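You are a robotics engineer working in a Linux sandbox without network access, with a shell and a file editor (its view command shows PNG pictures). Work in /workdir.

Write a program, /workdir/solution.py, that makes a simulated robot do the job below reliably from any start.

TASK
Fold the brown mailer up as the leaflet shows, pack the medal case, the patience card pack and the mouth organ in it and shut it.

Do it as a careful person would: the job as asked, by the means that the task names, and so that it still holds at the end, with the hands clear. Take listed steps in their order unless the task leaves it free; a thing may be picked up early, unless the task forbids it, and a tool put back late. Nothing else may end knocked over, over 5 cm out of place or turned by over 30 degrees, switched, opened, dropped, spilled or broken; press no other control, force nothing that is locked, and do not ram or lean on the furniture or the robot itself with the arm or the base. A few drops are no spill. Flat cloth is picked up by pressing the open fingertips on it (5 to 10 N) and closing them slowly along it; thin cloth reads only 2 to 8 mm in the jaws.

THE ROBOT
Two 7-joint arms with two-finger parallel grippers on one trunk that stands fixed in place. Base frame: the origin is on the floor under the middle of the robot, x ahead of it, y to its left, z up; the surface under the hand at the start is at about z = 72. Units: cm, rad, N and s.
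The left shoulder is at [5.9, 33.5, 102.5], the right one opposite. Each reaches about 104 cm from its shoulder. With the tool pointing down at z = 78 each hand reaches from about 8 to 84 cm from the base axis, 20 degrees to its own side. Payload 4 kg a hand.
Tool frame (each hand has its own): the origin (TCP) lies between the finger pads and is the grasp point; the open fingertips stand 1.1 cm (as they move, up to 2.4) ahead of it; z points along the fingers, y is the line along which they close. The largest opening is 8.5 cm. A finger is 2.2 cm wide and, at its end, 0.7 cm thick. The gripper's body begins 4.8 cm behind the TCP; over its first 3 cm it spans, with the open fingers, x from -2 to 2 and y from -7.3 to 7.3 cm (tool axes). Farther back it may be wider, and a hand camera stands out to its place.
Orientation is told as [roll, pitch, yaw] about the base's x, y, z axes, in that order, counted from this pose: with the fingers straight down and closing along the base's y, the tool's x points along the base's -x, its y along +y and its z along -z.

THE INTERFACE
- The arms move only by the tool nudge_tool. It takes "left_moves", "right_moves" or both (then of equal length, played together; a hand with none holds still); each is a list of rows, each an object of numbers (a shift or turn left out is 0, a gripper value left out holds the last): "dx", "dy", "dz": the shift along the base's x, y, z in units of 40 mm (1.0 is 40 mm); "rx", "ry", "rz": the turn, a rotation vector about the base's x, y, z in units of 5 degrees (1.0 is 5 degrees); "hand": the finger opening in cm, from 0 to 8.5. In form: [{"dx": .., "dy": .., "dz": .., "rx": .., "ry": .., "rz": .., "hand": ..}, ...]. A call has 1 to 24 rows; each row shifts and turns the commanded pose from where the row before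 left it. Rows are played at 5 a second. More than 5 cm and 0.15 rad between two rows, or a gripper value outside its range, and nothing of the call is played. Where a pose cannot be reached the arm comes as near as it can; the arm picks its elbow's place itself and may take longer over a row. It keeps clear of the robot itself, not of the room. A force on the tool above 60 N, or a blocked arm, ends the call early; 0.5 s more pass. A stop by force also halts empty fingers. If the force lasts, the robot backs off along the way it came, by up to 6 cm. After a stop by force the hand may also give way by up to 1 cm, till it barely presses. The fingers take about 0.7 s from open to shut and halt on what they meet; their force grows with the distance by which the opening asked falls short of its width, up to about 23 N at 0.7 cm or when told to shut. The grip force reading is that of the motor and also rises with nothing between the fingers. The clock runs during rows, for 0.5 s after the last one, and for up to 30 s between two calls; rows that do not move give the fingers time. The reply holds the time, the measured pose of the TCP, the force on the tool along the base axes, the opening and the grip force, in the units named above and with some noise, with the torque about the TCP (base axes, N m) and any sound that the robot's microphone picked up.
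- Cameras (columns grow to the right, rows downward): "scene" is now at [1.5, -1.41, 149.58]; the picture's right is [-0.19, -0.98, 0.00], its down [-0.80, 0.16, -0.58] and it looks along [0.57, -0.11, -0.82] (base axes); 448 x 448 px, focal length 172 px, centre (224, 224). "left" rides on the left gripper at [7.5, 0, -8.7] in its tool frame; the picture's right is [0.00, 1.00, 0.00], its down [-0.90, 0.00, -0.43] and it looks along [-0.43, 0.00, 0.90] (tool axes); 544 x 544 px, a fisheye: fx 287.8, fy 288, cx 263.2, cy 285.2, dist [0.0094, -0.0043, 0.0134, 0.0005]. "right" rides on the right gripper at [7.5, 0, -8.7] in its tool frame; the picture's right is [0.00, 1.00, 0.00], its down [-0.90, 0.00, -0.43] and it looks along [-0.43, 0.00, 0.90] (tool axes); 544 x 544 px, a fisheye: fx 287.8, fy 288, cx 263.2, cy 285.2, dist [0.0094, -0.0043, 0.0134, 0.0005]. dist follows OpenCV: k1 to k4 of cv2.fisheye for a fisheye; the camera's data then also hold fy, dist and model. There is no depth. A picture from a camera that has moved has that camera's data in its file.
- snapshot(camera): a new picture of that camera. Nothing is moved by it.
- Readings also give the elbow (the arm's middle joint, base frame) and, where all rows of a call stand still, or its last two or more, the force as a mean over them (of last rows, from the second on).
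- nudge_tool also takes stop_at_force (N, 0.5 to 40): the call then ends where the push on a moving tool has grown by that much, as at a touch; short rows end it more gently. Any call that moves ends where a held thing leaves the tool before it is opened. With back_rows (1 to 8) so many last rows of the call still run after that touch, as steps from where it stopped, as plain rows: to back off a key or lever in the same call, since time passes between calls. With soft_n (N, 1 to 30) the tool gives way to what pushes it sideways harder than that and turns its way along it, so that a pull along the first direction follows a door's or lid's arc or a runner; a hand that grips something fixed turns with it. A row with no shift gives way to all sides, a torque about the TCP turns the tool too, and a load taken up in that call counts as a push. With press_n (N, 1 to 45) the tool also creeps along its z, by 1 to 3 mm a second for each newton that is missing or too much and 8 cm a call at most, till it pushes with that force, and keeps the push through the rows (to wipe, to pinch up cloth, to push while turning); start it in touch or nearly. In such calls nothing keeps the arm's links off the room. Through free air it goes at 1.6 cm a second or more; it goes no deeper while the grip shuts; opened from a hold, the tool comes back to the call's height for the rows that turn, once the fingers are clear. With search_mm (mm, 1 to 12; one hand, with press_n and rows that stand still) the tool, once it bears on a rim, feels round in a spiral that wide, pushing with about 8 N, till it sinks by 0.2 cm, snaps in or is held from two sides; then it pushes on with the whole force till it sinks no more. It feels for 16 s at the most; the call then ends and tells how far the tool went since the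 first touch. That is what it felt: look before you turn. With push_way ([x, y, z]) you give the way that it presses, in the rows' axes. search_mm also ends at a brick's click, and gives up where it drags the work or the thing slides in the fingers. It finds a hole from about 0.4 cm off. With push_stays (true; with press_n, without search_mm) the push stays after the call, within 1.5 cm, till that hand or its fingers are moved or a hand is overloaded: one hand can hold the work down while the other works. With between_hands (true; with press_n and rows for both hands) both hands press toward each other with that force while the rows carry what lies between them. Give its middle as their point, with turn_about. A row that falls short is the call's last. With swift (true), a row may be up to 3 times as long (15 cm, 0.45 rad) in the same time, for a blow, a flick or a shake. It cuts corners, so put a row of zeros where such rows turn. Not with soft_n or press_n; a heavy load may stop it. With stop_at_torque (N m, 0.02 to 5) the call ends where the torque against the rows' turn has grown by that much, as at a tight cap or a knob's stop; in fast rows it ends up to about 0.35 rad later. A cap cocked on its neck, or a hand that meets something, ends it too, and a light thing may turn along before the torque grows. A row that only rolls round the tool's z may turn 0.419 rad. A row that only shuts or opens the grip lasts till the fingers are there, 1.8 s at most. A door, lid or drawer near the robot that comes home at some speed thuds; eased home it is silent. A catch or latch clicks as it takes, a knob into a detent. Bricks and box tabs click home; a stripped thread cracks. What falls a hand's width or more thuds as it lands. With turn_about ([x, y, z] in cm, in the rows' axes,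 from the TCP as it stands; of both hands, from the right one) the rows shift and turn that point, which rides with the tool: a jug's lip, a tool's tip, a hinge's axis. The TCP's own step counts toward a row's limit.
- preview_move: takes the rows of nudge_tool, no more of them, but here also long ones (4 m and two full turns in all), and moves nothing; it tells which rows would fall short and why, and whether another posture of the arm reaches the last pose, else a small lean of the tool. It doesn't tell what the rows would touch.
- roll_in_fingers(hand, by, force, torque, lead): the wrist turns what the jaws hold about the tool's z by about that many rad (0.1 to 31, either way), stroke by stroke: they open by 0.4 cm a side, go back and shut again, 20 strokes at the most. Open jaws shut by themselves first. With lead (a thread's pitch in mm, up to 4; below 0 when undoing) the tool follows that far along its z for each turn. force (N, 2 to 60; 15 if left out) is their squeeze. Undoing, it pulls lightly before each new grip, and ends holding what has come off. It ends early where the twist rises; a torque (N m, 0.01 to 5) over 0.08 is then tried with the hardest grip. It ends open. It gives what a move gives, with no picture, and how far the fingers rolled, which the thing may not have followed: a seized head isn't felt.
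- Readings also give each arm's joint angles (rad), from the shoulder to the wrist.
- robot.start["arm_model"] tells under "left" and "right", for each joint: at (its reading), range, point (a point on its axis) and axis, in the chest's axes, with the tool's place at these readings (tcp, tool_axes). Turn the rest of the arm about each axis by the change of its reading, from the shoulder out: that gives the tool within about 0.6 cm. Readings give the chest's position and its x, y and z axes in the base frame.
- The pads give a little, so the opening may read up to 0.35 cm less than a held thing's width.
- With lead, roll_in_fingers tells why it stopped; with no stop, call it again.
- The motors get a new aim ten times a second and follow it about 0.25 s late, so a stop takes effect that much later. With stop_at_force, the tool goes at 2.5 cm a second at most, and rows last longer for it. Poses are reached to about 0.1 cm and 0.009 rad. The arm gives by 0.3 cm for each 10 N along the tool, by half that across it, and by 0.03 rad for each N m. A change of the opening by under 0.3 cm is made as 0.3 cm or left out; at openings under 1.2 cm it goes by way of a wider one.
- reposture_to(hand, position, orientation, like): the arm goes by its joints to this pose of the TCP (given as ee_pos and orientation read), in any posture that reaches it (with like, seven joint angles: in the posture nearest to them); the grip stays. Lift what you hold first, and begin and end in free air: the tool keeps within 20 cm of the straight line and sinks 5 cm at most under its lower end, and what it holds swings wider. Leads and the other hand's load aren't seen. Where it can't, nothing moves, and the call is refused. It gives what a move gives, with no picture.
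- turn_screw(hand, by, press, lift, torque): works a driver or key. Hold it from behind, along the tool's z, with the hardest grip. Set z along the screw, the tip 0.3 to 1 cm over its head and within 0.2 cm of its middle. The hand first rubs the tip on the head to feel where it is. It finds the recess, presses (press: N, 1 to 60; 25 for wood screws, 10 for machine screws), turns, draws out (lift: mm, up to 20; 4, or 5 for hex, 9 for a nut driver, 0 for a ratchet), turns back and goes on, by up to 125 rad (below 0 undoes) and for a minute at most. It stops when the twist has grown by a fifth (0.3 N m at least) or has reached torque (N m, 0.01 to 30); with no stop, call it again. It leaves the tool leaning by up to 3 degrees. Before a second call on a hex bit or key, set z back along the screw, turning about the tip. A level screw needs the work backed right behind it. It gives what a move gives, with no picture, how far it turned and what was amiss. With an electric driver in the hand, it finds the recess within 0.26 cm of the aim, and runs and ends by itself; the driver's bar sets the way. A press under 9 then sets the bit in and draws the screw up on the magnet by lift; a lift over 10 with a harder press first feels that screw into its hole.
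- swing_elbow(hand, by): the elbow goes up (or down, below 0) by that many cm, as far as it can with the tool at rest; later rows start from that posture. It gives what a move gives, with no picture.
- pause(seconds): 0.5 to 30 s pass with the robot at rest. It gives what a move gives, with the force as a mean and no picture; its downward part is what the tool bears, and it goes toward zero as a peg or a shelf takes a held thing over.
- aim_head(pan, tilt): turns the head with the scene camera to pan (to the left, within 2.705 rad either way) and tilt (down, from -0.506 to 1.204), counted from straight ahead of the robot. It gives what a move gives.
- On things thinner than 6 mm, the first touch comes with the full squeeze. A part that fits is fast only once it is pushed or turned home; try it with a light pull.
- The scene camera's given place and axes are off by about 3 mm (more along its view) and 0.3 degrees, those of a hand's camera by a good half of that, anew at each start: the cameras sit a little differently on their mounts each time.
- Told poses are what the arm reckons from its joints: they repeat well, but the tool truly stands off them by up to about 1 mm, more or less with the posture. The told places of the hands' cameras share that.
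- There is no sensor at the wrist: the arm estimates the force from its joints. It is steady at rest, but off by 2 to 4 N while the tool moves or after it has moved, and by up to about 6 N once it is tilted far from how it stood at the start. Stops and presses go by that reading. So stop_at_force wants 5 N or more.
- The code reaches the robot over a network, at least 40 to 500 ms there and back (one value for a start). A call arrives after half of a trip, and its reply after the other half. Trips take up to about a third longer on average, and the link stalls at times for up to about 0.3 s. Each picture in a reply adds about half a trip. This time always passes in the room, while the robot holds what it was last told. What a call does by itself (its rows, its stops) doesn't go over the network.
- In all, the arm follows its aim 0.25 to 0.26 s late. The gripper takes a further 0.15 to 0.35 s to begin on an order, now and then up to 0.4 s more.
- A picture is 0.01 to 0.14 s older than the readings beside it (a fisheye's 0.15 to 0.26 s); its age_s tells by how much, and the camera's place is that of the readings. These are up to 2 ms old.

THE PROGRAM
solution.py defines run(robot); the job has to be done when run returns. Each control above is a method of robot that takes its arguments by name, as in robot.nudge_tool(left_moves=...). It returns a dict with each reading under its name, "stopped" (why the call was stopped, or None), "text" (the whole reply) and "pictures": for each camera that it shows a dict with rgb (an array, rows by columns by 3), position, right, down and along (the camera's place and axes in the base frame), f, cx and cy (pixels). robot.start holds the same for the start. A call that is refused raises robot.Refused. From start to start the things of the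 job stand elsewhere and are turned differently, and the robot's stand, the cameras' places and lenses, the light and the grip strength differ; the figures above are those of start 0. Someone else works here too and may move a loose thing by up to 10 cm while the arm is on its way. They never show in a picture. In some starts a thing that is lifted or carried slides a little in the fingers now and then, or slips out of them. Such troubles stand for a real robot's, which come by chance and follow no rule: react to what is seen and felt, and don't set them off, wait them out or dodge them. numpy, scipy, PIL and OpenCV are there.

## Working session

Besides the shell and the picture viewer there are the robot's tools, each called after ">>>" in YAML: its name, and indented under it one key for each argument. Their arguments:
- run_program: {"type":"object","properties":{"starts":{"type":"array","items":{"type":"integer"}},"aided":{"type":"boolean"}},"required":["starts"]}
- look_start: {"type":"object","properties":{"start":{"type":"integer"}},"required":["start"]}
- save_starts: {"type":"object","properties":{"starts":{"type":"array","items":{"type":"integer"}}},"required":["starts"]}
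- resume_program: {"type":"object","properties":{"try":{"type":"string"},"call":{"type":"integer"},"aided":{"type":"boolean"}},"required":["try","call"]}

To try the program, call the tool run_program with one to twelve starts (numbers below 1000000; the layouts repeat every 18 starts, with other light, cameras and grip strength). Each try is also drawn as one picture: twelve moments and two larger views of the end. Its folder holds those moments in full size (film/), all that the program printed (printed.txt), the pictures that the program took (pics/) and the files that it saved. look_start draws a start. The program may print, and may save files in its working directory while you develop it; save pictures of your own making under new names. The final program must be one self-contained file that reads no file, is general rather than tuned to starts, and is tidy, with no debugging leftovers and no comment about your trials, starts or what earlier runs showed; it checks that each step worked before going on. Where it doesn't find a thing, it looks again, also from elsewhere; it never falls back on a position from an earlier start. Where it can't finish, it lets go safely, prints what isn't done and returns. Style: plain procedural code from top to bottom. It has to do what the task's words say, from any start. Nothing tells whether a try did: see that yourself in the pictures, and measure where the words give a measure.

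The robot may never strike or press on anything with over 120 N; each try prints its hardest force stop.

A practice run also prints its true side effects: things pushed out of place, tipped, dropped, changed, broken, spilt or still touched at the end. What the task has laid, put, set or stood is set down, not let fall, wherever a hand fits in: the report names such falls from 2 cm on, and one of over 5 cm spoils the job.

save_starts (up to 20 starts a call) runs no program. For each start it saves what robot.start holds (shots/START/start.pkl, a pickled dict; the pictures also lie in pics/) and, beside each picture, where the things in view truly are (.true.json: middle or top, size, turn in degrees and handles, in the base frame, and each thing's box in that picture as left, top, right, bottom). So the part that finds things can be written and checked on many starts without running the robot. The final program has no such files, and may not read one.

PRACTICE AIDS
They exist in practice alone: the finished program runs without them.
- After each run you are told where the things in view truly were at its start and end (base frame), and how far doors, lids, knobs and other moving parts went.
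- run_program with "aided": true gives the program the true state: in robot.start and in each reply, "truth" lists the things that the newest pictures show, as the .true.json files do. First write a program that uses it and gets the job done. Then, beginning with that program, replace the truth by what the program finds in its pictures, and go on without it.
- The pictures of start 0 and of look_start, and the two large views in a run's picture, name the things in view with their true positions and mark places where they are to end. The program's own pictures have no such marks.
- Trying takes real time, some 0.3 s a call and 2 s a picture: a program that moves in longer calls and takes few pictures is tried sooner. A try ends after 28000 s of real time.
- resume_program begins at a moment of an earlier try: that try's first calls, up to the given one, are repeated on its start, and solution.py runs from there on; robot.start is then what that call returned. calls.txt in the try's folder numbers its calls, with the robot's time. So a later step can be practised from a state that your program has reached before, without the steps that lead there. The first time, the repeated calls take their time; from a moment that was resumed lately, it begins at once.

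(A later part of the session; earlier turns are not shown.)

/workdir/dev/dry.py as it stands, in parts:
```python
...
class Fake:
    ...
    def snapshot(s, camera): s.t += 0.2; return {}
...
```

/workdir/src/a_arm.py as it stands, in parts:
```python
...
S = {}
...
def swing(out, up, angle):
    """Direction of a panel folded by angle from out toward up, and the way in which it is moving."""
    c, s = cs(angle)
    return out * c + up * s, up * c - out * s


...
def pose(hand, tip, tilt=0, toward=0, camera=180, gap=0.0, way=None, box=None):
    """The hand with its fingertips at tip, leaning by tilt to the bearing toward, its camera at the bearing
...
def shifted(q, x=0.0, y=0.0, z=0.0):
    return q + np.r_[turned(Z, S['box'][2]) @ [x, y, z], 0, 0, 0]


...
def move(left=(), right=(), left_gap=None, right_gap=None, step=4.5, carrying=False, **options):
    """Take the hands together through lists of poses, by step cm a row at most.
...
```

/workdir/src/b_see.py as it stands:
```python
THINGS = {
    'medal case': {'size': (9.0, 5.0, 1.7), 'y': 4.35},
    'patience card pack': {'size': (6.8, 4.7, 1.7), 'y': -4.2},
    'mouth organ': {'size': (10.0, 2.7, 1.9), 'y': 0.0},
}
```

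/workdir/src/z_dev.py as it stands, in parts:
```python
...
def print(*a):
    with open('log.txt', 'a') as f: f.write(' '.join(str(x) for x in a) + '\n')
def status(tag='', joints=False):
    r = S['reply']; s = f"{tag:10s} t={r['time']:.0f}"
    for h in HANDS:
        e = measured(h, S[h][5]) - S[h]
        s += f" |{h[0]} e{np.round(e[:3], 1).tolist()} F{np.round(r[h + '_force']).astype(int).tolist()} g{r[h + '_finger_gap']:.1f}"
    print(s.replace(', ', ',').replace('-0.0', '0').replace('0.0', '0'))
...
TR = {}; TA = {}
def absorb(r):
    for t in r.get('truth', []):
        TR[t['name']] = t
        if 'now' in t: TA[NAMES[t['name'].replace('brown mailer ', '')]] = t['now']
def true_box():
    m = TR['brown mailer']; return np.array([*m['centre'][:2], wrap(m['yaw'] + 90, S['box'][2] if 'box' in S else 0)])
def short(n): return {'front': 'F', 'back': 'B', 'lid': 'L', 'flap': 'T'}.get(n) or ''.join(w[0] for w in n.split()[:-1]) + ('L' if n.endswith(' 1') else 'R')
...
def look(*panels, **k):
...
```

```bash
cd /workdir; cat src/d_pack.py src/e_shut.py src/f_run.py src/z_dev.py
```

```text
# ---------------------------------------------------------------- packing

LEAN = 24


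def gripping(name, foot, yaw, roll):
    """The right hand on a thing whose underside has its middle at foot, leaning along the thing and rolled with it."""
    _, width, height = THINGS[name]['size']
    thing = turned(Z, yaw) @ turned(X, roll)
    tool = thing @ turned(Y, -LEAN) @ turned(Z, 180) @ FINGERS_DOWN
    tip = foot + width / 2 * abs(cs(roll)[1]) * Z + thing @ [0.2, 0, height - 1.05]
    return as_pose(tip - tip_length(width) * tool[:, 2], tool, MID_SPIN['right'])


def plan_grasp(name, foot, yaw):
    most = np.degrees(np.arcsin(0.7 / THINGS[name]['size'][1]))
    options = [(gripping(name, foot, yaw + flip, roll), roll)
               for flip in (0, 180) for roll in np.linspace(-most, most, 5)]
    return min(options, key=lambda o: 20 * max(0, wrist_reach('right', o[0]) - 69) + 3 * abs(o[1])
               + abs(o[0][5] - 200) / 20)[0]


def holds(name):
    return abs(opening('right') - THINGS[name]['size'][1] + 0.1) < 0.45


def pick(name):
    width = THINGS[name]['size'][1]
    move(right=[raised(S['right'], 14), np.array([60, -19, TABLE + 28, 0, 0, 180])], right_gap=8.5)
    grasp = plan_grasp(name, *find_thing(name))
    move(right=[raised(grasp, 11)])
    grasp = plan_grasp(name, *find_thing(name))
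    move(right=[shifted(grasp, z=3)], right_gap=width + 2.4)
    move(right=[grasp], step=1.5)
    move(right_gap=0)
    return holds(name)


def put_in(name):
    width, y = THINGS[name]['size'][1], THINGS[name]['y']
    roll = 4.2 * y

    def at(height):
        foot = world([0.2, y - height * np.tan(np.radians(roll)), 0.35 + height])
        return gripping(name, foot, S['box'][2], roll)

    beside = shifted(at(9), -2, -20 - y)
    if not move(right=[shifted(S['right'], z=3), shifted(beside, z=-5), beside, at(9)], carrying=True):
        return False
    look()
    if not move(right=[at(9), at(0)], step=1.2, carrying=True):
        return False
    move(right_gap=width + 0.5)
    move(right=[at(9)])
    look()
    move(right=[beside])
    return True


def pack(name):
    require(pick(name), f'the {name} is not between the fingers')
    require(put_in(name), f'the {name} has slipped from the fingers')


# ---------------------------------------------------------------- shutting

def on_lid(distance, y):
    """A point of the upright lid, at this distance from its hinge."""
    return np.array([5.9, y, 0.15]) + (7.3 + distance) * swing(X, Z, 89.5)[0]


def take_lid():
    q = pose('left', on_lid(7.6, 7.4), 48, 90, 90)
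    move(left=[backed(q, 12), q], left_gap=5)
    pinch('left', 'lid')


def fold_flap():
    def at(angle):
        tilt, toward, camera = (np.interp(angle, [0, 120], values) for values in ((35, 45), (235, 205), (10, 20)))
        return pushing('right', on_lid(11.45, -3), Z, -X, 4.8, angle, 6.55, tilt=tilt, toward=toward, camera=camera)

    move(right=[raised(S['right'], 30), shifted(at(-15), z=3.5), at(-15)], right_gap=0)
    move(right=[at(angle) for angle in np.linspace(-15, 122, 13)[1:]])
    wait(3)
    move(right=[at(90), at(55), backed(at(55), 4)])
    return look('flap')['flap'] > 50


def fold_wing(hand, side, most):
    skew = 10 if side > 0 else -22

    def at(angle):
        return pushing(hand, on_lid(4.6, 8.7 * side), side * Y, -X, 4.9, angle, 6.3,
                       tilt=68, toward=90 * side + skew, camera=skew)

    start = backed(at(-28), 6)
    move_hand(hand, [shifted(start, -10, 2 * side, 4), start, at(-28)], 0)
    move_hand(hand, [at(angle) for angle in np.linspace(-28, most, 15)[1:]])
    wait(4)
    move_hand(hand, [at(125), at(95), backed(at(80), 7)])
    name = f'wing {side}'
    return look(name)[name] > 91


def steady_front_wall():
    q = pose('right', [-5.9, -3, 4.3], 15, 270, 270)
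    move(right=[shifted(backed(q, 9), -3, -4), backed(q, 6), q], right_gap=4)
    move(right_gap=0)


def tuck_lid():
    """With one fingertip on the lid and one on the flap, curl the flap in behind the front wall and press the lid down."""
    gap = 4.6
    hinge = np.array([5.95, 0, 7.45])

    def astride(lid, corner):
        along, down = swing(X, Z, 180 - lid)
        inward = swing(X, Z, 360 - lid - corner)[1]
        ridge = hinge + 11.45 * along - 0.15 * (down + inward) / (1 + down @ inward)
        run_lid, run_flap = 1 / np.tan(np.radians([lid, lid + corner]))
        depth = gap / (run_lid - run_flap)
        return pose('left', ridge + [depth * run_lid - gap / 2, 0, -depth], camera=90, gap=gap)

    def on_top(lid):
        along, down = swing(X, Z, 180 - lid)
        return pose('left', hinge + 7.9 * along - 0.15 * down - gap / 2 * X, camera=90, gap=gap)

    move(left=[raised(S['left'], 25), shifted(astride(90, 75), 0.5, 0, 6)], left_gap=gap)
    look('flap', 'wing 1', 'wing -1')
    start = shifted(astride(90, 75), 0.5)
    lids = (85, 75, 67, 60, 52, 45, 40, 34, 30, 26)
    move(left=[start] + [astride(lid, np.interp(lid, [45, 85], [67, 74])) for lid in lids], step=1)
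    move(left=[on_top(lid) for lid in (22, 16, 10, 5, 0, -2)], step=0.7)
    move(left=[on_top(12), pose('left', [-4, 0, 26], camera=90)])
    return look('lid')['lid'] > 85


def shut():
    take_lid()
    check(fold_flap(), 'flap')
    check(fold_wing('right', -1, 170), 'wing')
    move(left_gap=5)
    move(left=[backed(S['left'], 12)])
    steady_front_wall()
    check(fold_wing('left', 1, 168), 'wing')
    move(right_gap=3)
    q = backed(S['right'], 4.5)
    move(right=[q, shifted(q, -5, -5, 2)])
    leave_mailer('right', 90)
    check(tuck_lid(), 'lid')


def begin(robot):
    S.update(robot=robot, reply=robot.start, clicks=0, grip=None, angle={'back': 0})
    for hand, sign in zip(HANDS, (-1, 1)):
        S[hand] = measured(hand, 180 + sign * np.degrees(robot.start[hand + '_joint angles'][6]))


def fold_box():
    park('right', 235)
    park('left', wrap(S['box'][2] + 180, 170), (S['box'][0], S['box'][1], TABLE + 31))
    look()
    fold_front_wall()
    fold_back_wall()
    for side in (1, -1):
        for wall in ('front', 'back'):
            fold_ear(wall, side)
    for side in (-1, 1):
        fold_side_wall(side)
    stand_for_packing()


# ---- dev
import json, sys, traceback
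def print(*a):
    with open('log.txt', 'a') as f: f.write(' '.join(str(x) for x in a) + '\n')
def status(tag='', joints=False):
    r = S['reply']; s = f"{tag:10s} t={r['time']:.0f}"
    for h in HANDS:
        e = measured(h, S[h][5]) - S[h]
        s += f" |{h[0]} e{np.round(e[:3], 1).tolist()} F{np.round(r[h + '_force']).astype(int).tolist()} g{r[h + '_finger_gap']:.1f}"
    print(s.replace(', ', ',').replace('-0.0', '0').replace('0.0', '0'))
NAMES = {'front wall': 'front', 'back wall': 'back', 'lid': 'lid', 'tuck flap': 'flap'}
for _w, _s in (('left', 1), ('right', -1)):
    NAMES.update({f'{_w} front ear': f'front ear {_s}', f'{_w} back ear': f'back ear {_s}', f'{_w} outer wall': f'outer {_s}', f'{_w} wall top': f'top {_s}', f'{_w} inner wall': f'inner {_s}', f'{_w} lid wing': f'wing {_s}'})
TR = {}; TA = {}
def absorb(r):
    for t in r.get('truth', []):
        TR[t['name']] = t
        if 'now' in t: TA[NAMES[t['name'].replace('brown mailer ', '')]] = t['now']
def true_box():
    m = TR['brown mailer']; return np.array([*m['centre'][:2], wrap(m['yaw'] + 90, S['box'][2] if 'box' in S else 0)])
def short(n): return {'front': 'F', 'back': 'B', 'lid': 'L', 'flap': 'T'}.get(n) or ''.join(w[0] for w in n.split()[:-1]) + ('L' if n.endswith(' 1') else 'R')
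def record(tag, cams):
    for c in cams: absorb(S['robot'].snapshot(camera=c))
    with open('looks.jsonl', 'a') as f: f.write(json.dumps(dict(tag=tag, cams=cams, time=S['reply']['time'], guess=list(S.get('box', [0, 0, 0])), box=list(true_box()), tilt=TR['brown mailer']['tilt'], angle=TA, things={n: TR.get(n) for n in THINGS}, gaps=[opening(h) for h in HANDS])) + '\n')
LAST = {}
def look(*panels, **k):
    tag = sys._getframe(1).f_code.co_name
    record(tag, list(HANDS)); b = true_box()
    e = turned(Z, -b[2]) @ np.r_[(S['box'] - b)[:2], 0]
    print(f"  [{tag}] t={S['reply']['time']:.0f} {np.round(b, 1).tolist()} tilt {TR['brown mailer']['tilt']} guess off {e[0]:.1f},{e[1]:.1f},{S['box'][2] - b[2]:.0f} ", ' '.join(f'{short(n)}={a:.0f}' for n, a in TA.items() if abs(a - LAST.get(n, 0)) > 1.5 or n in panels))
    LAST.update(TA); S['box'] = b
    for h in HANDS: S[h] = measured(h, S[h][5])
    for n in panels: S['angle'][n] = TA.get(n, 0)
    return S['angle']
def find_thing(name):
    record(name, ['right']); t = TR[name]; print('  ', name, t['centre'], t['yaw'], t['tilt'])
    return np.r_[t['centre'][:2], t['foot_top_z'][0]], t['yaw']
def check(ok, what):
    status(what + (' ok' if ok else ' FAILED')); return ok
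_take_in = take_in
def take_in(r):
    _take_in(r)
    notes = [l[:150] for l in r['text'].split('\n') if not l.startswith(('time:', 'left_', 'right_', 'chest', 'head pan', 'left joints allow', 'right joints allow', 'stops so far'))]
    f = sys._getframe(2); f = f.f_back if f.f_code.co_name == 'move_hand' else f
    if notes and 'left the tool' not in notes[0] or notes and 'put' in f.f_code.co_name: print('NOTE', f.f_code.co_name, f.f_lineno, notes)
    big = max(np.linalg.norm(r[h + '_force']) for h in HANDS)
    if big > 33: status(f'BIG {f.f_code.co_name} {f.f_lineno}')
def require(ok, trouble):
    if not ok: status('FAILED ' + trouble)
    if not ok and not any(k in trouble for k in ('ear', 'click')): raise Stuck(trouble)
_park = park
def park(hand, *a):
    t = S['reply']['time']; j = S['reply'][hand + '_joint angles']; _park(hand, *a)
    print(f"  park {hand} {S['reply']['time'] - t:.1f}s {np.round(j, 1).tolist()} -> {np.round(S['reply'][hand + '_joint angles'], 1).tolist()}".replace(', ', ','))
def run(robot):
    begin(robot); absorb(robot.start)
    try: main(robot)
    except Exception: print(traceback.format_exc()[-600:])
```

```bash
cd /workdir; cat dev/vis.py dev/model.py dev/looks.py dev/dry2.py dev/cam.py; cat /tmp/v1.py; cat /tmp/avg.py; cat lg; ls runs | tail -20; nproc
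```

```text
import numpy as np, cv2
TABLE = 72.0
def project(pic, points):
    """pixel columns and rows of points of the base frame; -1 where the camera cannot see them"""
    d = points - pic['position']
    x, y, z = d @ pic['right'], d @ pic['down'], d @ pic['along']
    r = np.hypot(x, y) + 1e-9
    t = np.arctan2(r, z)
    k = pic['dist']
    bent = t * (1 + k[0] * t**2 + k[1] * t**4 + k[2] * t**6 + k[3] * t**8) / r
    return [np.where(t < 1.08, c + f * bent * a, -1).astype(np.float32)
            for c, f, a in ((pic['cx'], pic['f'], x), (pic['cy'], pic['fy'], y))]
def plan_view(pic, middle, z, n, cell):
    """log colours of the level plane z, n cells to each side of middle (rows along x), and where it is seen"""
    steps = np.arange(-n, n + 1) * cell
    grid = np.stack(np.meshgrid(middle[0] + steps, middle[1] + steps, [z], indexing='ij'), -1)[:, :, 0]
    u, v = project(pic, grid)
    image = cv2.GaussianBlur(pic['rgb'].astype(np.float32), (0, 0), max(0.5, 4 * cell))
    seen = (np.minimum(u, v) > 2) & (np.maximum(u, v) < len(image) - 3)
    return np.log(cv2.remap(image, u, v, cv2.INTER_LINEAR, borderMode=cv2.BORDER_REPLICATE) + 6), seen
def edge_map(view, seen, blur):
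    """edges as complex numbers: the angle is twice that of the normal, the size tops out at 1"""
    r, g, b = np.moveaxis(cv2.GaussianBlur(view, (0, 0), blur), -1, 0)
    field = 0
    for channel in ((r + g + b) / 3, 2 * (g - b), 2 * (r - g)):
        along_x, along_y = np.gradient(channel)
        field = field + (along_x + 1j * along_y)**2
    smooth = lambda a, s: cv2.GaussianBlur(a.astype(np.float32), (0, 0), s)
    size = np.abs(field)
    field = field / (size + np.median(size[seen]) * 3 + 1e-9) * seen
    return smooth(field.real, blur) + 1j * smooth(field.imag, blur)
def along_lines(lines):
    """points every half cm on lines of (x, y) corners, as complex numbers, with their doubled normals"""
    points, normals = [], []
    for line in lines:
        corners = [complex(*c) for c in line]
        for a, b in zip(corners, corners[1:]):
            n = max(1, round(2 * abs(b - a)))
            points += [a + (b - a) * (i + 0.5) / n for i in range(n)]
            normals += [-((b - a) / abs(b - a))**2] * n
    return np.array(points), np.array(normals)
def match(pics, model, guess, shift, turns, cell):
    """scores of the model (heights above the table with their lines) for each turn and shift about the guess"""
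    n = int(shift / cell)
    scores = np.zeros((len(turns), 2 * n + 1, 2 * n + 1), np.float32)
    total = 0
    for z, lines in model.items():
        points, normals = along_lines(lines)
        m = int(np.abs(points).max() / cell) + 2
        edges = sum(edge_map(*plan_view(pic, guess, TABLE + z, m + n, cell), max(1.0, 0.13 / cell)) for pic in pics).astype(np.complex64)
        total += len(points)
        for score, turn in zip(scores, np.exp(1j * np.radians(guess[2] + turns))):
            cells = points * turn / cell + m * (1 + 1j)
            for i, j, normal in zip(np.rint(cells.real).astype(int), np.rint(cells.imag).astype(int), np.conj(normals * turn**2).astype(np.complex64)):
                score += (edges[i:i + 2 * n + 1, j:j + 2 * n + 1] * normal).real
    k, i, j = np.unravel_index(scores.argmax(), scores.shape)
    return np.array(guess) + [(i - n) * cell, (j - n) * cell, turns[k]], scores / total
def locate(pics, model, guess, shift, turn):
    rough, scores = match(pics, model, guess, shift, np.arange(-turn, turn + 0.1, 1.5), 0.25)
    pose, fine = match(pics, model, rough, 0.5, np.arange(-1.5, 1.6, 0.3), 0.07)
    return pose, fine.max(), scores
def mirrored(*lines): return [[(x, y * side) for x, y in line] for line in lines for side in (1, -1)]
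def fore_and_aft(*lines): return [[(x * end, y) for x, y in line] for line in lines for end in (1, -1)]
SIDE = fore_and_aft([(5.9, 9.8), (5.9, 17.1)], [(5.6, 17.8), (5.25, 24.7), (0, 24.7)], [(0, 17.45), (5.6, 17.45)], [(0, 9.8), (5.9, 9.8)])
LONG_WALL = [[(5.9, 0), (5.9, 9.5), (13.1, 9.5)], [(13.2, 0), (13.2, 9.5), (12.8, 12.4), (11.4, 14.8), (6.7, 14.8)]]
LID = mirrored([(13.4, 8.7), (24.65, 8.7)], [(24.65, 0), (24.65, 8.2), (29, 8.2), (30.5, 7.5), (31.2, 6), (31.2, 0)], [(23.6, 9), (21.4, 15), (17, 15), (14.8, 11.8), (13.6, 10)])
FLAT = {0.3: mirrored(*SIDE, *fore_and_aft(*LONG_WALL)) + LID}
"""offline geometry: blank panels, gripper cloud, clearances"""
import numpy as np, cv2
from functools import lru_cache
from scipy.spatial.transform import Rotation as Rot
from scipy.spatial import cKDTree
def mir(P, sx, sy): return [(x * sx, y * sy) for x, y in P]
PAN = {}   # name: parent, hinge point, outward direction, outline
PAN['base'] = (None, None, None, [(-5.9, -9.82), (5.9, -9.82), (5.9, 9.82), (-5.9, 9.82)])
for n, sx in (('front', -1), ('back', 1)):
    PAN[n] = ('base', (5.9 * sx, 0), (sx, 0), mir([(5.9, -9.48), (13.2, -9.48), (13.2, 9.48), (5.9, 9.48)], sx, 1))
    for m, sy in (('L', 1), ('R', -1)):
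        PAN[n + 'ear' + m] = (n, (0, 9.48 * sy), (0, sy), mir([(6.3, 9.48), (13.0, 9.48), (12.8, 12.3), (11.5, 14.8), (6.3, 14.8)], sx, sy))
PAN['lid'] = ('back', (13.2, 0), (1, 0), [(13.2, -8.7), (24.65, -8.7), (24.65, 8.7), (13.2, 8.7)])
PAN['flap'] = ('lid', (24.65, 0), (1, 0), [(24.65, -8.2), (29, -8.2), (30.5, -7.5), (31.2, -6), (31.2, 6), (30.5, 7.5), (29, 8.2), (24.65, 8.2)])
for m, sy in (('L', 1), ('R', -1)):
    PAN['wing' + m] = ('lid', (0, 8.7 * sy), (0, sy), mir([(13.3, 8.7), (23.5, 8.7), (21.3, 15), (17, 15), (14.8, 11.8)], 1, sy))
    PAN['outer' + m] = ('base', (0, 9.82 * sy), (0, sy), mir([(-5.9, 9.82), (5.9, 9.82), (5.9, 17.12), (-5.9, 17.12)], 1, sy))
    PAN['top' + m] = ('outer' + m, (0, 17.12 * sy), (0, sy), mir([(-5.6, 17.12), (5.6, 17.12), (5.6, 17.81), (-5.6, 17.81)], 1, sy))
    PAN['inner' + m] = ('top' + m, (0, 17.81 * sy), (0, sy), mir([(-5.6, 17.81), (5.6, 17.81), (5.3, 24.7), (4.1, 25), (-4.1, 25), (-5.3, 24.7)], 1, sy))
def frames(ang):
    T = {}
    for n, (par, H, u, _) in PAN.items():
        if par is None: T[n] = (np.eye(3), np.zeros(3)); continue
        R = Rot.from_rotvec(np.cross([u[0], u[1], 0], [0, 0, 1]) * np.radians(ang.get(n, 0))).as_matrix()
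        H = np.array([H[0], H[1], 0.15]); Rp, tp = T[par]
        T[n] = (Rp @ R, Rp @ (H - R @ H) + tp)
    return T
def poly_dist(P, poly):
    A = np.array(poly, float); B = np.roll(A, -1, 0); E = B - A
    D = P[:, None] - A[None]
    t = np.clip((D * E).sum(-1) / (E * E).sum(-1), 0, 1)
    d = np.linalg.norm(D - t[..., None] * E, axis=-1).min(1)
    c = E[:, 0] * D[..., 1] - E[:, 1] * D[..., 0]
    return np.where((c >= 0).all(1) | (c <= 0).all(1), 0, d)
def box_pts(x, y, z, s=0.35):
    g = [np.linspace(a, b, max(2, int(np.ceil(abs(b - a) / s)) + 1)) for a, b in (x, y, z)]
    P = np.stack(np.meshgrid(*g, indexing='ij'), -1)
    m = np.ones(P.shape[:3], bool); m[1:-1, 1:-1, 1:-1] = False
    return P[m]
def link(a, b, r, w):
    a, b = np.array(a), np.array(b); L = np.linalg.norm(b - a); e = (b - a) / L; n = np.array([-e[1], e[0]])
    Q = box_pts((-w, w), (0, L), (-r, r), 0.45)
    yz = a + Q[:, 1:2] * e + Q[:, 2:3] * n
    out = [np.c_[Q[:, 0], yz]]
    for c in (a, b):
        out.append(np.array([(x, c[0] + r * np.cos(t), c[1] + r * np.sin(t)) for x in np.linspace(-w, w, 6) for t in np.linspace(0, 6.28, 9)]))
    return np.vstack(out)
def cyl(r, z0, z1): return np.array([(r * np.cos(t), r * np.sin(t), z) for z in np.arange(z0, z1 + .01, 0.75) for t in np.linspace(0, 6.28, 32)])
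def tip_len(gap): return np.sqrt(5.75**2 - (gap / 2 - 0.57)**2) - 3.3
@lru_cache(None)
def gripper(g):
    zt = tip_len(g); zb = -13.76; h = g / 2; al = np.radians(np.interp(g, [0, 2.7, 5, 8.5], [46, 33, 21, 0]) - 6.8)
    parts = {'pad': box_pts((-1.1, 1.1), (h, h + .7), (zt - 3.75, zt), 0.25), 'finger': box_pts((-1.1, 1.1), (h + .7, h + 1.28), (zt - 4.3, zt - .55), 0.3),
             'pivot': link((h + .78, zt - 4.35), (h + 2.52, zt - 4.95), .6, 1.35),
             'elbow': link((h + 2.52, zt - 4.95), (3.06 + 3.17 * np.cos(al) + 0.1, zb + 5.49 + 3.17 * np.sin(al)), .6, 1.35),
             'knuckle': link((1.27, zb + 6.14), (h + .78, zt - 4.35), .6, 1.95)}
    parts = {k: np.vstack([v, v * [1, -1, 1]]) for k, v in parts.items()}
    parts['palm'] = box_pts((-2, 2), (-3.7, 3.7), (-8, -5.6), 0.6)
    parts['body'] = cyl(3.8, -14.5, -8.0); parts['wrist'] = cyl(4.6, -34, -14.5)
    parts['cam'] = box_pts((3.8, 9.6), (-1.5, 1.5), (-11.3, -8.3), 0.6)
    parts['smallbox'] = box_pts((-5.4, -3), (-1.75, 1.75), (-12, -8.2), 0.6)
    parts['vision'] = box_pts((3, 8.2), (-4.6, 4.6), (-17.5, -14.5), 0.7)
    return np.vstack(list(parts.values())), np.concatenate([[k] * len(v) for k, v in parts.items()])
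def cloud(p, R, g):
    P, lab = gripper(round(g, 1)); return P @ R.T + p, lab
def clearances(P, lab, ang, lim=1.0):
    """{(panel, part): distance} below lim; P in the box frame"""
    out = {}
    for n, (R, t) in frames(ang).items():
        Q = (P - t) @ R; dz = np.abs(Q[:, 2] - 0.15); m = dz < lim + 0.15
        if not m.any(): continue
        d = np.hypot(poly_dist(Q[m, :2], PAN[n][3]), np.maximum(dz[m] - 0.15, 0)) - np.where(dz[m] < 0.15, 1e-3, 0)
        for part in set(lab[m][d < lim]): out[(n, part)] = d[lab[m] == part].min()
    return out
def hands_gap(A, B):
    d, j = cKDTree(A[0]).query(B[0]); i = d.argmin(); return d[i], A[1][j[i]], B[1][i]
def draw(clouds, ang, views=((0, 90), (-90, 0), (180, 0)), size=420, span=60):
    """orthographic views: (azimuth of the eye, elevation)"""
    tiles = []
    for az, el in views:
        a, e = np.radians([az, el]); f = np.array([np.cos(a) * np.cos(e), np.sin(a) * np.cos(e), np.sin(e)]); r = np.array([-np.sin(a), np.cos(a), 0]); u = np.cross(f, r)
        px = lambda P: np.c_[size / 2 + (P - [0, 0, 8]) @ r * size / span, size / 2 - (P - [0, 0, 8]) @ u * size / span].astype(np.int32)
        im = np.full((size, size, 3), 255, np.uint8)
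        for (P, _), col in zip(clouds, ((200, 120, 60), (60, 60, 220))):
            q = px(P); q = q[(q >= 0).all(1) & (q < size).all(1)]; im[q[:, 1], q[:, 0]] = col
        for n, (R, t) in frames(ang).items():
            cv2.polylines(im, [px(np.array([(x, y, .15) for x, y in PAN[n][3]]) @ R.T + t)], True, (0, 90, 0), 1)
        tiles.append(im)
    return np.hstack(tiles)
import sys,json,glob,cv2,numpy as np
def loadpic(p):
    c=json.load(open(p[:-4]+'.json')); c={k:(np.array(v) if isinstance(v,list) else v) for k,v in c.items()}; c['rgb']=cv2.imread(p)[:,:,::-1].copy(); return c
def looks(run):
    d=sorted(glob.glob('/workdir/runs/'+run+'*'))[-1]; L=[json.loads(l) for l in open(d+'/looks.jsonl')]
    files=[f for f in sorted(glob.glob(d+'/pics/*.png')) if not f.split('/')[-1].startswith('000')]
    need=sum(len(l['cams']) for l in L); files=files[-need:] if len(files)>need else files; i=0
    for l in L:
        l['files']=files[i:i+len(l['cams'])]; i+=len(l['cams'])
        assert all(c in f for c,f in zip(l['cams'],l['files'])),(l['cams'],l['files'])
    return L
def sheet(ims,out='/workdir/pics/s.png',w=4,size=380):
    ims=[cv2.resize(i,(size,size),interpolation=cv2.INTER_AREA) for i in ims]
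    while len(ims)%w: ims.append(ims[0]*0)
    cv2.imwrite(out,np.vstack([np.hstack(ims[i:i+w]) for i in range(0,len(ims),w)]))
if __name__=='__main__':
    L=looks(sys.argv[1]); ims=[]
    for k in map(int,sys.argv[2:]):
        for f in L[k]['files']:
            im=cv2.imread(f); cv2.putText(im,f"{k} {L[k]['tag']} {f.split('_')[-1][0]}",(5,25),0,0.9,(0,255,255),2); ims.append(im)
    sheet(ims)
import sys,glob; sys.path.insert(0,'/workdir/dev'); sys.path.insert(0,'/tmp')
from dry import *
from avg import T
def load2(start=13, quiet=True):
    G={}; exec(''.join(open(f).read() for f in sorted(glob.glob('/workdir/src/[a-f]_*.py'))),G)
    F=Fake(G,start); S=G['S']; t=T(start); F.start['stopped']=None
    G['begin'](F); m=t['brown mailer']; S['box']=np.r_[m['centre'][:2],m['yaw']+90.]; S['edge']=40.
    REST={'front':85,'back':70,'flap':67,'lid':90}
    def look(*p,**k):
        for n in p: S['angle'][n]=REST.get(n,95)
        return S['angle']
    G['look']=look; G['check']=lambda ok,w:True; G['opening']=lambda h:0.3; G['holds']=lambda n:True; G['require']=lambda *a:0
    G['find_thing']=lambda n:(np.r_[t[n]['centre'][:2],73.2],t[n]['yaw'])
    def rep(hand,position,orientation,like):
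        F.p[hand]=np.array(position); F.R[hand]=Rot.from_euler('xyz',orientation).as_matrix()@R0; F.t+=3; return F.reply()
    F.reposture_to=rep
    L=lambda s:'L' if s>0 else 'R'
    def wrapf(name,before=None,after=None,check=True):
        f=G[name]
        def g(*a,**k):
            builtins.print('--',name,a); old=F.check; F.check=check
            if before: before(*a)
            r=f(*a,**k); F.check=old
            if after: after(*a)
            return r
        G[name]=g
    off=lambda *a:F.mark(None)
    wrapf('shove',check=False); wrapf('slide',check=False); wrapf('bring_to_edge',check=False)
    wrapf('fold_front_wall',lambda:F.mark('front'),off); wrapf('take_front_wall',None,lambda *a:F.mark(None,front=90))
    wrapf('fold_back_wall',lambda:F.mark('back'),lambda:F.mark(None,back=70))
    wrapf('fold_ear',lambda w,s:F.mark(w+'ear'+L(s)),off); wrapf('take_flap',None,lambda:F.mark(None,back=89))
    wrapf('roll_side_wall',lambda s:F.mark('outer'+L(s)),lambda s:F.mark(None,**{k+L(s):90 for k in('outer','top','inner','frontear','backear')}))
    wrapf('lock_side_wall'); wrapf('pick'); wrapf('put_in'); wrapf('take_lid'); wrapf('fold_flap',lambda:F.mark('flap'),off)
    wrapf('fold_wing',lambda h,s,m:F.mark('wing'+L(s)),off); wrapf('tuck_lid',check=False); wrapf('leave_mailer'); wrapf('let_go')
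    return G,F
if __name__=='__main__':
    G,F=load2(int(sys.argv[1])); G['fold_box'](); [G['pack'](n) for n in G['THINGS']]; G['shut']()
import numpy as np, cv2, pickle, json
def project(c, P):
    P = np.asarray(P, float)
    d = P - np.asarray(c['position'])
    x, y, z = d @ np.asarray(c['right']), d @ np.asarray(c['down']), d @ np.asarray(c['along'])
    if c.get('model') == 'fisheye':
        r = np.hypot(x, y) + 1e-12; t = np.arctan2(r, z); k = c['dist']
        td = t * (1 + k[0] * t**2 + k[1] * t**4 + k[2] * t**6 + k[3] * t**8)
        return np.stack([c['cx'] + c['f'] * td * x / r, c['cy'] + c['fy'] * td * y / r], -1)
    return np.stack([c['cx'] + c['f'] * x / z, c['cy'] + c['f'] * y / z], -1)
def plane_view(c, O, U, V, ur, vr, res):
    u = np.arange(ur[0], ur[1], res); v = np.arange(vr[0], vr[1], res)
    uu, vv = np.meshgrid(u, v)
    P = np.asarray(O) + uu[..., None] * np.asarray(U) + vv[..., None] * np.asarray(V)
    m = project(c, P).astype(np.float32)
    return cv2.remap(c['rgb'], m[..., 0], m[..., 1], cv2.INTER_CUBIC)
def loadpic(path):
    c = json.load(open(path + '.json')); c['rgb'] = cv2.imread(path + '.png')[:, :, ::-1].copy(); return c
import sys,time; sys.path.insert(0,'/workdir/dev'); sys.path.insert(0,'/tmp')
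from vis import *; from avg import T; import pickle
for n in range(18):
    s=pickle.load(open(f'/workdir/shots/{n}/start.pkl','rb')); m=T(n)['brown mailer']; tr=np.r_[m['centre'][:2],m['yaw']+90]
    t=time.time(); p,sc,scores=locate([s['pictures']['left']],FLAT,(58,22,0),22,66)
    k,i,j=np.unravel_index(scores.argmax(),scores.shape); o=scores.copy(); o[max(0,k-3):k+4,max(0,i-6):i+7,max(0,j-6):j+7]=0
    print(n,np.round(p-tr,2),f'{sc:.2f} rough {scores.max():.2f} other {o.max():.2f} {time.time()-t:.1f}s')
import sys; sys.path.insert(0,'/workdir/dev')
from cam import *
import glob
from scipy.spatial.transform import Rotation as Rot
def T(n):
    T={}
    for f in glob.glob(f'/workdir/shots/{n}/pics/*.true.json'):
        d=json.load(open(f)); d=d if isinstance(d,list) else d.get('things',d)
        for t in d: T[t['name']]=t
    return T
if __name__=='__main__':
    print(json.dumps(T(13)['brown mailer'])); print(json.dumps(T(13)['mouth organ']))
    s=pickle.load(open('/workdir/shots/13/start.pkl','rb')); print({k:(v if k!='rgb' else v.shape) for k,v in s['pictures']['left'].items()})
#!/bin/bash
cd /workdir; date; for d in $(ls -d runs/*|tail -${1:-1}); do echo $d $(tail -1 $d/calls.txt); cat $d/log.txt | sed 's/ j\[[^]]*\]//g; s/ [LR][BF]E=\(89\|90\)//g; s/ [LR]OW=90//g; s/-0\.0/0/g' | cut -c1-250; done
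031_start13
032_start13
033_start13
034_start13
035_start13
036_start13
037_start13
038_start13
039_start13
040_start10
040_start14
040_start16
040_start7
041_start10
041_start14
041_start16
041_start9
042_start10
042_start7
042_start9
2
```

```bash
cd /workdir; cat runs/042_start10/log.txt; echo; cat runs/042_start9/log.txt | tail -25; echo; cat runs/042_start7/log.txt
```

```text
  park right 8.6s [0.7,0.7,1.3,1.6,-0.7,1.4,-2.4] -> [-0.2,0.3,-0.8,1.8,0.2,1.1,0.3]
  park left 10.3s [-0.0,0.6,-0.7,1.3,0.4,1.4,2.5] -> [0.4,0.7,-0.1,1.0,0.1,1.5,-0.8]
  [fold_box] t=19 [57.8, 9.6, 19.0] tilt 0 guess off 0.0,0.0,0  
  [shove] t=31 [49.7, 27.6, 2.0] tilt 0 guess off 0.1,0.0,-0  
  [shove] t=40 [48.2, 28.6, 5.0] tilt 0 guess off 0.0,-0.0,0  
  [fold_front_wall] t=65 [48.6, 28.7, 5.0] tilt 0 guess off -0.4,-0.1,0  feL=-9 F=84 feR=-9
  [fold_back_wall] t=77 [57.5, 27.0, 135.0] tilt 0 guess off 0.0,0.0,0  
  [fold_back_wall] t=102 [57.6, 27.1, 135.0] tilt 0 guess off -0.0,0.1,0  B=73
  [fold_ear] t=120 [57.5, 27.0, 135.0] tilt 0 guess off 0.0,0.0,0  feL=86 F=90 B=69
  [fold_ear] t=132 [57.4, 27.0, 135.0] tilt 1 guess off -0.1,-0.1,0  beL=84 B=65
  [fold_ear] t=156 [54.6, 27.9, 312.0] tilt 0 guess off -0.1,-0.0,0  B=65 feR=87
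  [fold_ear] t=168 [54.5, 28.0, 312.0] tilt 1 guess off 0.0,0.0,0  B=64 beR=84
  [fold_side_wall] t=178 [54.5, 28.5, 312.0] tilt 0 guess off 0.4,-0.3,0  F=85 B=88
NOTE lock_side_wall 443 ['heard: click, click']
  [fold_side_wall] t=199 [54.4, 28.6, 312.0] tilt 0 guess off 0.1,0.0,0  F=88 feR=90 oR=90 iR=99 beR=90 tR=80
  park right 10.4s [0.4,0.2,0.1,1.8,-0.0,1.1,1.9] -> [-0.2,0.3,-0.7,1.8,0.2,1.1,-1.4]
  [take_front_wall] t=221 [54.4, 28.6, 312.0] tilt 0 guess off 0.0,0.0,0  B=88
  [fold_side_wall] t=233 [53.9, 27.9, 136.0] tilt 0 guess off -0.0,-0.1,-1  F=90
NOTE lock_side_wall 443 ['heard: click, click']
  [fold_side_wall] t=255 [53.9, 27.9, 135.0] tilt 0 guess off 0.0,0.0,1  feL=90
  park right 2.8s [0.2,0.2,-0.3,1.8,0.1,1.1,-1.3] -> [-0.1,0.3,-0.6,1.8,0.2,1.1,-0.6]
  [stand_for_packing] t=271 [48.9, 20.1, 0.0] tilt 0 guess off 0.1,-0.1,0  tL=80 B=89
  park left 8.0s [-1.3,0.7,-1.6,1.8,0.8,1.4,1.2] -> [-0.9,0.3,-0.6,1.8,0.2,1.1,-1.3]
   medal case [61.2, -31.9, 74.0] 115.0 0
   medal case [61.2, -31.9, 74.0] 115.0 0
  [put_in] t=297 [48.9, 20.1, 0.0] tilt 0 guess off 0.0,0.0,0  oL=90 beL=90 iL=99
  [put_in] t=304 [48.9, 20.1, 0.0] tilt 0 guess off 0.0,0.0,0  
   patience card pack [70.0, -27.6, 74.0] 101.0 0
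   patience card pack [70.0, -27.6, 74.0] 101.0 0
  [put_in] t=323 [48.9, 20.1, 0.0] tilt 0 guess off 0.0,0.0,0  
  [put_in] t=330 [48.9, 20.1, 0.0] tilt 0 guess off 0.0,0.0,0  
   mouth organ [79.1, -24.7, 74.1] 117.0 0
   mouth organ [79.1, -24.7, 74.1] 117.0 0
  [put_in] t=347 [48.9, 20.1, 0.0] tilt 0 guess off 0.0,0.0,0  
  [put_in] t=353 [48.9, 20.1, 0.0] tilt 0 guess off 0.0,0.0,0  
  [fold_flap] t=371 [48.9, 20.2, 0.0] tilt 0 guess off 0.0,-0.1,0  T=68
flap ok    t=371 |l e[0,0,0] F[0,-1,-1] g0.3 |r e[0,0,0] F[0,-2,0] g0
  [fold_wing] t=387 [49.1, 20.2, 0.0] tilt 0 guess off -0.2,0.0,0  wR=97
wing ok    t=387 |l e[0,0,0] F[1,-1,-2] g0.3 |r e[0,0,0] F[0,-1,0] g0
  [fold_wing] t=410 [49.1, 20.1, 0.0] tilt 0 guess off 0.0,0.1,0  wL=94
wing ok    t=410 |l e[0,0,0] F[1,-1,-2] g0 |r e[0,0,0] F[-1,-3,-1] g0.3
  park right 5.2s [1.1,0.3,0.9,1.9,-0.3,1.1,-1.7] -> [-0.2,0.3,-0.7,1.8,0.2,1.1,-2.2]
  [tuck_lid] t=425 [49.1, 20.1, 0.0] tilt 0 guess off 0.0,0.0,0  wL=94 T=68 wR=97
  [tuck_lid] t=436 [48.2, 20.1, 0.0] tilt 0 guess off 0.9,0.0,0  L=91 T=89
lid ok     t=436 |l e[0,0,0] F[0,-3,-2] g4.6 |r e[0,0,0] F[-1,-1,-1] g3.0
  [main] t=439 [48.2, 20.1, 0.0] tilt 0 guess off 0.0,0.0,0  

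   mouth organ [79.8, -23.5, 74.1] 79.0 0
  [put_in] t=330 [49.0, 20.0, 0.0] tilt 0 guess off 0.0,0.0,0  
  [put_in] t=336 [49.0, 20.0, 0.0] tilt 0 guess off 0.0,0.0,0  
  [fold_flap] t=353 [49.0, 20.1, 0.0] tilt 0 guess off 0.0,-0.1,0  T=68
flap ok    t=353 |l e[0,0,0] F[2,2,-2] g0.3 |r e[0,0,0] F[-1,2,1] g0
  [fold_wing] t=368 [49.2, 20.0, 0.0] tilt 0 guess off -0.2,0.1,0  wR=99
wing ok    t=368 |l e[0,0,0] F[1,1,-2] g0.3 |r e[0,0,0] F[-1,-1,-4] g0
  [fold_wing] t=392 [49.2, 20.0, 0.0] tilt 0 guess off 0.0,0.0,0  wL=95
wing ok    t=392 |l e[0,0,0] F[2,2,-1] g0 |r e[0,0,0] F[0,0,0] g0.3
  park right 5.8s [1.3,0.4,1.2,1.9,-0.4,1.2,-1.5] -> [-0.1,0.3,-0.7,1.8,0.2,1.1,-2.2]
  [tuck_lid] t=409 [49.2, 20.0, 0.0] tilt 0 guess off 0.0,0.0,0  wL=95 T=68 wR=96
NOTE tuck_lid 610 ['stopped in row 9 (left hand): the force on the tool passed its limit at 62 N (the readings are from after the stop); the commanded pose is now the mea']
12, in main
    shut(); wait(2); look(); record('end', ['scene'])
    ~~~~^^
  File "solution.py", line 627, in shut
    check(tuck_lid(), 'lid')
          ~~~~~~~~^^
  File "solution.py", line 610, in tuck_lid
    move(left=[on_top(lid) for lid in (22, 16, 10, 5, 0, -2)], step=0.7)
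    ~~~~^^^^^^^^^^^^^^^^^^^^^^^^^^^^^^^^^^^^^^^^^^^^^^^^^^^^^^^^^^^^^^^^
  File "solution.py", line 169, in move
    raise Stuck(stopped)
<run_path>.Stuck: stopped in row 9 (left hand): the force on the tool passed its limit at 62 N (the readings are from after the stop); the commanded pose is now the measured one


  park right 6.9s [0.4,0.4,-0.3,1.4,0.1,1.3,2.4] -> [-0.2,0.3,-0.8,1.8,0.2,1.1,0.3]
  park left 8.1s [0.5,0.7,1.2,1.5,-0.6,1.4,-2.5] -> [-0.3,0.5,-0.4,1.2,0.2,1.4,0.1]
  [fold_box] t=15 [57.0, 35.9, -11.0] tilt 0 guess off 0.0,0.0,0  
  [shove] t=24 [47.9, 32.8, -3.0] tilt 0 guess off 0.1,0.5,3  
  [fold_front_wall] t=47 [49.0, 33.5, -4.0] tilt 0 guess off -1.0,-0.8,1  F=1
FAILED the front wall does not stand t=47 |l e[0,0,0] F[2,0,-1] g6.0 |r e[0,0,0] F[-2,4,1] g0
ne 710, in main
    fold_box()
    ~~~~~~~~^^
  File "solution.py", line 640, in fold_box
    fold_front_wall()
    ~~~~~~~~~~~~~~~^^
  File "solution.py", line 299, in fold_front_wall
    require(look('front')['front'] > 65, 'the front wall does not stand')
    ~~~~~~~^^^^^^^^^^^^^^^^^^^^^^^^^^^^^^^^^^^^^^^^^^^^^^^^^^^^^^^^^^^^^^
  File "solution.py", line 699, in require
    if not ok and not any(k in trouble for k in ('ear', 'click')): raise Stuck(trouble)
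                                                                   ^^^^^^^^^^^^^^^^^^^^
<run_path>.Stuck: the front wall does not stand
```

```bash
cd /workdir; ls runs/042_start9 runs/042_start9/film; tail -12 runs/042_start9/calls.txt | cut -c1-300; cat runs/042_start9/printed.txt | tail -20 | cut -c1-400; python3 dev/looks.py 042_start10 25 26 27 28
```

```text
runs/042_start9:
calls.txt
film
film.png
log.txt
looks.jsonl
pics
printed.txt
solution.py

runs/042_start9/film:
00_0s.png
01_24s.png
02_48s.png
03_71s.png
04_99s.png
05_121s.png
06_154s.png
07_185s.png
08_238s.png
09_284s.png
10_353s.png
11_416s.png
196 392.4 s nudge_tool
197 392.5 s snapshot
198 392.8 s snapshot
199 394.2 s nudge_tool
200 395.7 s nudge_tool
201 398.1 s nudge_tool
202 403.9 s reposture_to
203 408.6 s nudge_tool
204 408.7 s snapshot
205 408.9 s snapshot
206 413.8 s nudge_tool
207 416.3 s nudge_tool
```

View /workdir/pics/s.png

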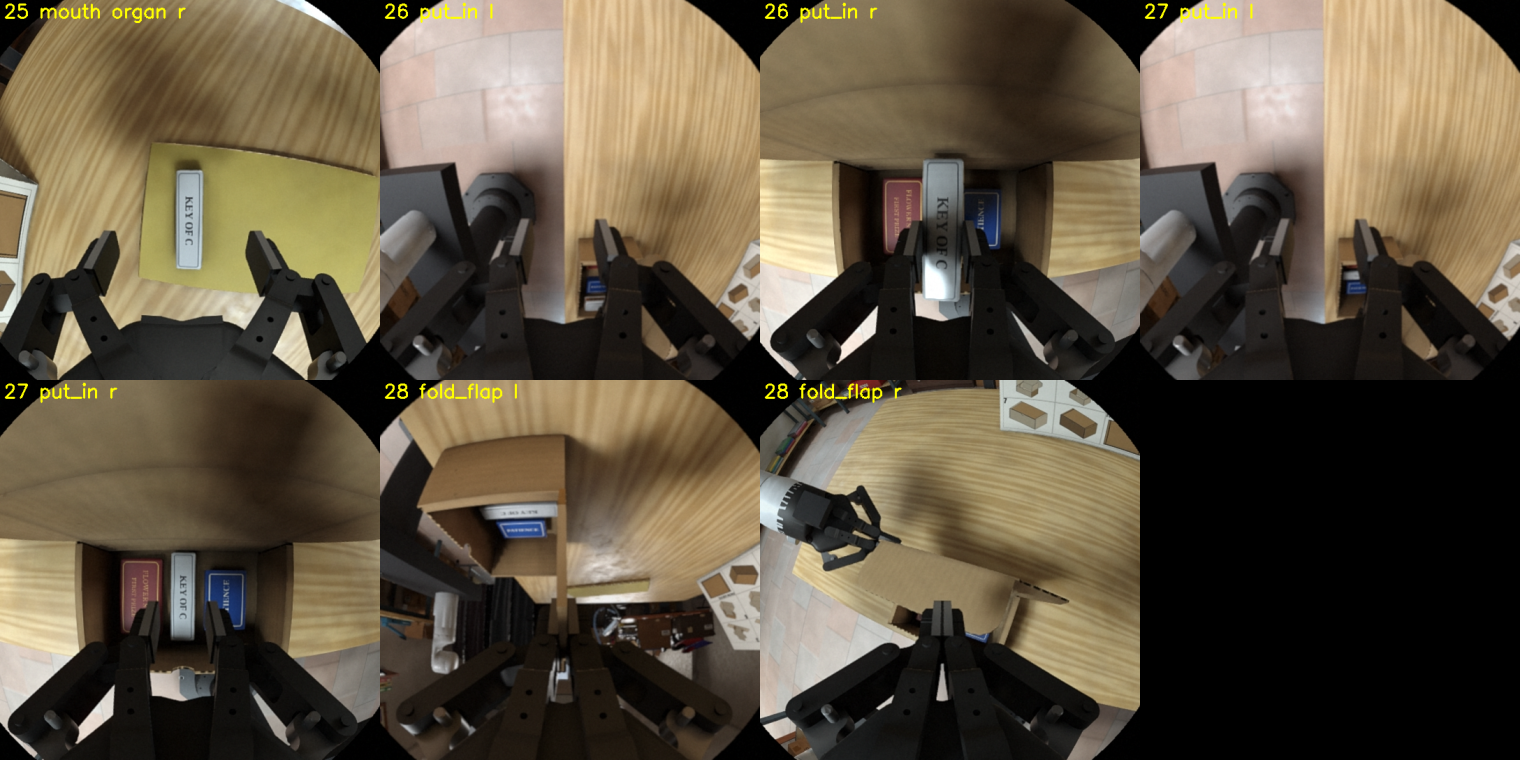

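```bash
cd /workdir; ./mk <<'E'
S['edge']=40.0; absorb(robot.snapshot(camera='scene')); S['box']=true_box(); look()
print({n:(TR[n]['centre'],TR[n]['yaw']) for n in THINGS})
gap = 4.6
hinge = np.array([5.95, 0, 7.45]); box0=S['box'].copy()
def astride(lid, corner):
    along, down = swing(X, Z, 180 - lid)
    inward = swing(X, Z, 360 - lid - corner)[1]
    ridge = hinge + 11.45 * along - 0.15 * (down + inward) / (1 + down @ inward)
    run_lid, run_flap = 1 / np.tan(np.radians([lid, lid + corner]))
    depth = gap / (run_lid - run_flap)
    return pose('left', ridge + [depth * run_lid - gap / 2, 0, -depth], camera=90, gap=gap, box=box0)
def on_top(lid):
    along, down = swing(X, Z, 180 - lid)
    return pose('left', hinge + 7.9 * along - 0.15 * down - gap / 2 * X, camera=90, gap=gap, box=box0)
def tell(tag):
    absorb(robot.snapshot(camera='left')); b=true_box(); status(tag)
    print('   ',np.round(b-box0,1).tolist(),TR['brown mailer']['tilt'],{short(n):round(TA[n]) for n in ('lid','flap','wing 1','wing -1','back','front')},[TR[n]['centre'][:2] for n in THINGS])
start = shifted(astride(90, 75), 0.5)
lids = (85, 75, 67, 60, 52, 45, 40, 34, 30, 26)
move(left=[start] + [astride(lid, np.interp(lid, [45, 85], [67, 74])) for lid in lids], step=1)
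tell('26')
for lid in (22,16,12,9,6,3,0,-2):
    move(left=[on_top(lid)], step=0.7); tell(str(lid))
    if abs(S['reply']['left_force'][2])>35: break
robot.snapshot(camera='right'); robot.snapshot(camera='scene')
E
```

```text
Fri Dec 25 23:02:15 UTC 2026
```

>>> resume_program:
  try: "042_start9"
  call: 205
  aided: true

```text
start 9: the program ran to its end; ended at 420 s after 15 calls; force stops 0; side effects: post box lid is still touched; post box flap is still touched; picture: runs/043_start9/film.png
truly, at the start (base frame, cm): brown mailer middle [56.6, 16.0, 72.1], turned -105.0 degrees; medal case middle [61.2, -18.1, 74.0], turned 77.0 degrees; brown mailer inside top [57.0, 15.9, 72.3], turned -105.0 degrees; patience card pack middle [70.9, -20.2, 74.0], turned 63.0 degrees; mouth organ middle [79.8, -23.5, 74.1], turned 79.0 degrees; brown mailer front wall middle [47.4, 18.4, 72.1], turned to 0.0 degrees (shut 90.0, open 0.0); brown mailer left front ear middle [50.6, 30.1, 72.1], turned to -0.0 degrees (shut 90.0, open 0.0); brown mailer left outer wall middle [60.0, 29.0, 72.1], turned to -0.0 degrees (shut 90.0, open 0.0); brown mailer left wall top middle [61.1, 32.9, 72.1], turned to 0.0 degrees (shut 90.0, open 0.0); brown mailer right front ear middle [44.4, 6.6, 72.1], turned to -0.0 degrees (shut 90.0, open 0.0); brown mailer left inner wall middle [62.1, 36.7, 72.1], turned to 0.0 degrees (shut 90.0, open 0.0); brown mailer back wall middle [65.8, 13.5, 72.1], turned to -0.0 degrees (shut 90.0, open 0.0); brown mailer right inner wall middle [51.1, -4.7, 72.1], turned to 0.0 degrees (shut 90.0, open 0.0); brown mailer left back ear middle [68.8, 25.3, 72.1], turned to 0.0 degrees (shut 90.0, open 0.0); brown mailer right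 outer wall middle [53.1, 2.9, 72.1], turned to -0.0 degrees (shut 90.0, open 0.0); yellow job board middle [70.7, -20.7, 72.6], turned 73.0 degrees
truly, at the end (base frame, cm): brown mailer middle [48.4, 19.9, 72.1], turned -90.0 degrees; medal case middle [48.7, 24.4, 73.1], turned 0.0 degrees; mouth organ middle [48.8, 19.9, 73.2], turned 1.0 degrees; brown mailer tuck flap middle [43.3, 20.0, 82.6], turned to 101.4 degrees (shut 90.0, open 0.0); brown mailer lid middle [49.3, 19.9, 82.6], turned to 56.4 degrees (shut 90.0, open 0.0); brown mailer right lid wing middle [47.8, 11.6, 80.3], turned to 96.5 degrees (shut 90.0, open 0.0); brown mailer left lid wing middle [47.9, 28.4, 80.3], turned to 95.1 degrees (shut 90.0, open 0.0); brown mailer front wall middle [42.2, 20.0, 75.8], turned to 85.6 degrees (shut 90.0, open 0.0); brown mailer right wall top middle [48.3, 10.4, 79.5], turned to 81.3 degrees (shut 90.0, open 0.0); brown mailer left wall top middle [48.4, 29.5, 79.5], turned to 81.2 degrees (shut 90.0, open 0.0); brown mailer back wall middle [54.2, 19.9, 75.8], turned to 90.9 degrees (shut 90.0, open 0.0); brown mailer left inner wall middle [48.4, 29.1, 76.0], turned to 98.1 degrees (shut 90.0, open 0.0); brown mailer right front ear middle [44.8, 10.4, 75.9], turned to 89.5 degrees (shut 90.0, open 0.0); brown mailer left front ear middle [44.9, 29.5, 75.9], turned to 89.5 degrees (shut 90.0, open 0.0); brown mailer right outer wall middle [48.3, 10.1, 75.8], turned to 89.7 degrees (shut 90.0, open 0.0); brown mailer left outer wall middle [48.4, 29.8, 75.8], turned to 89.7 degrees (shut 90.0, open 0.0)
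truly, parts that move: brown mailer front wall turns from 90 (shut) to 0 (open) degrees: 0 at the start, 0 to 147 on the way, 85.6 at the end; brown mailer left front ear turns from 90 (shut) to 0 (open) degrees: -0 at the start, -27.9 to 148 on the way, 89.5 at the end; brown mailer left outer wall turns from 90 (shut) to 0 (open) degrees: -0 at the start, -0.1 to 90 on the way, 89.7 at the end; brown mailer left wall top turns from 90 (shut) to 0 (open) degrees: 0 at the start, 0 to 98.2 on the way, 81.2 at the end; brown mailer right front ear turns from 90 (shut) to 0 (open) degrees: -0 at the start, -27.9 to 148.9 on the way, 89.5 at the end; brown mailer left inner wall turns from 90 (shut) to 0 (open) degrees: 0 at the start, 0 to 109.4 on the way, 98.1 at the end; brown mailer back wall turns from 90 (shut) to 0 (open) degrees: -0 at the start, -0 to 134.5 on the way, 90.9 at the end; brown mailer right inner wall turns from 90 (shut) to 0 (open) degrees: 0 at the start, 0 to 109.8 on the way, 98.1 at the end
```

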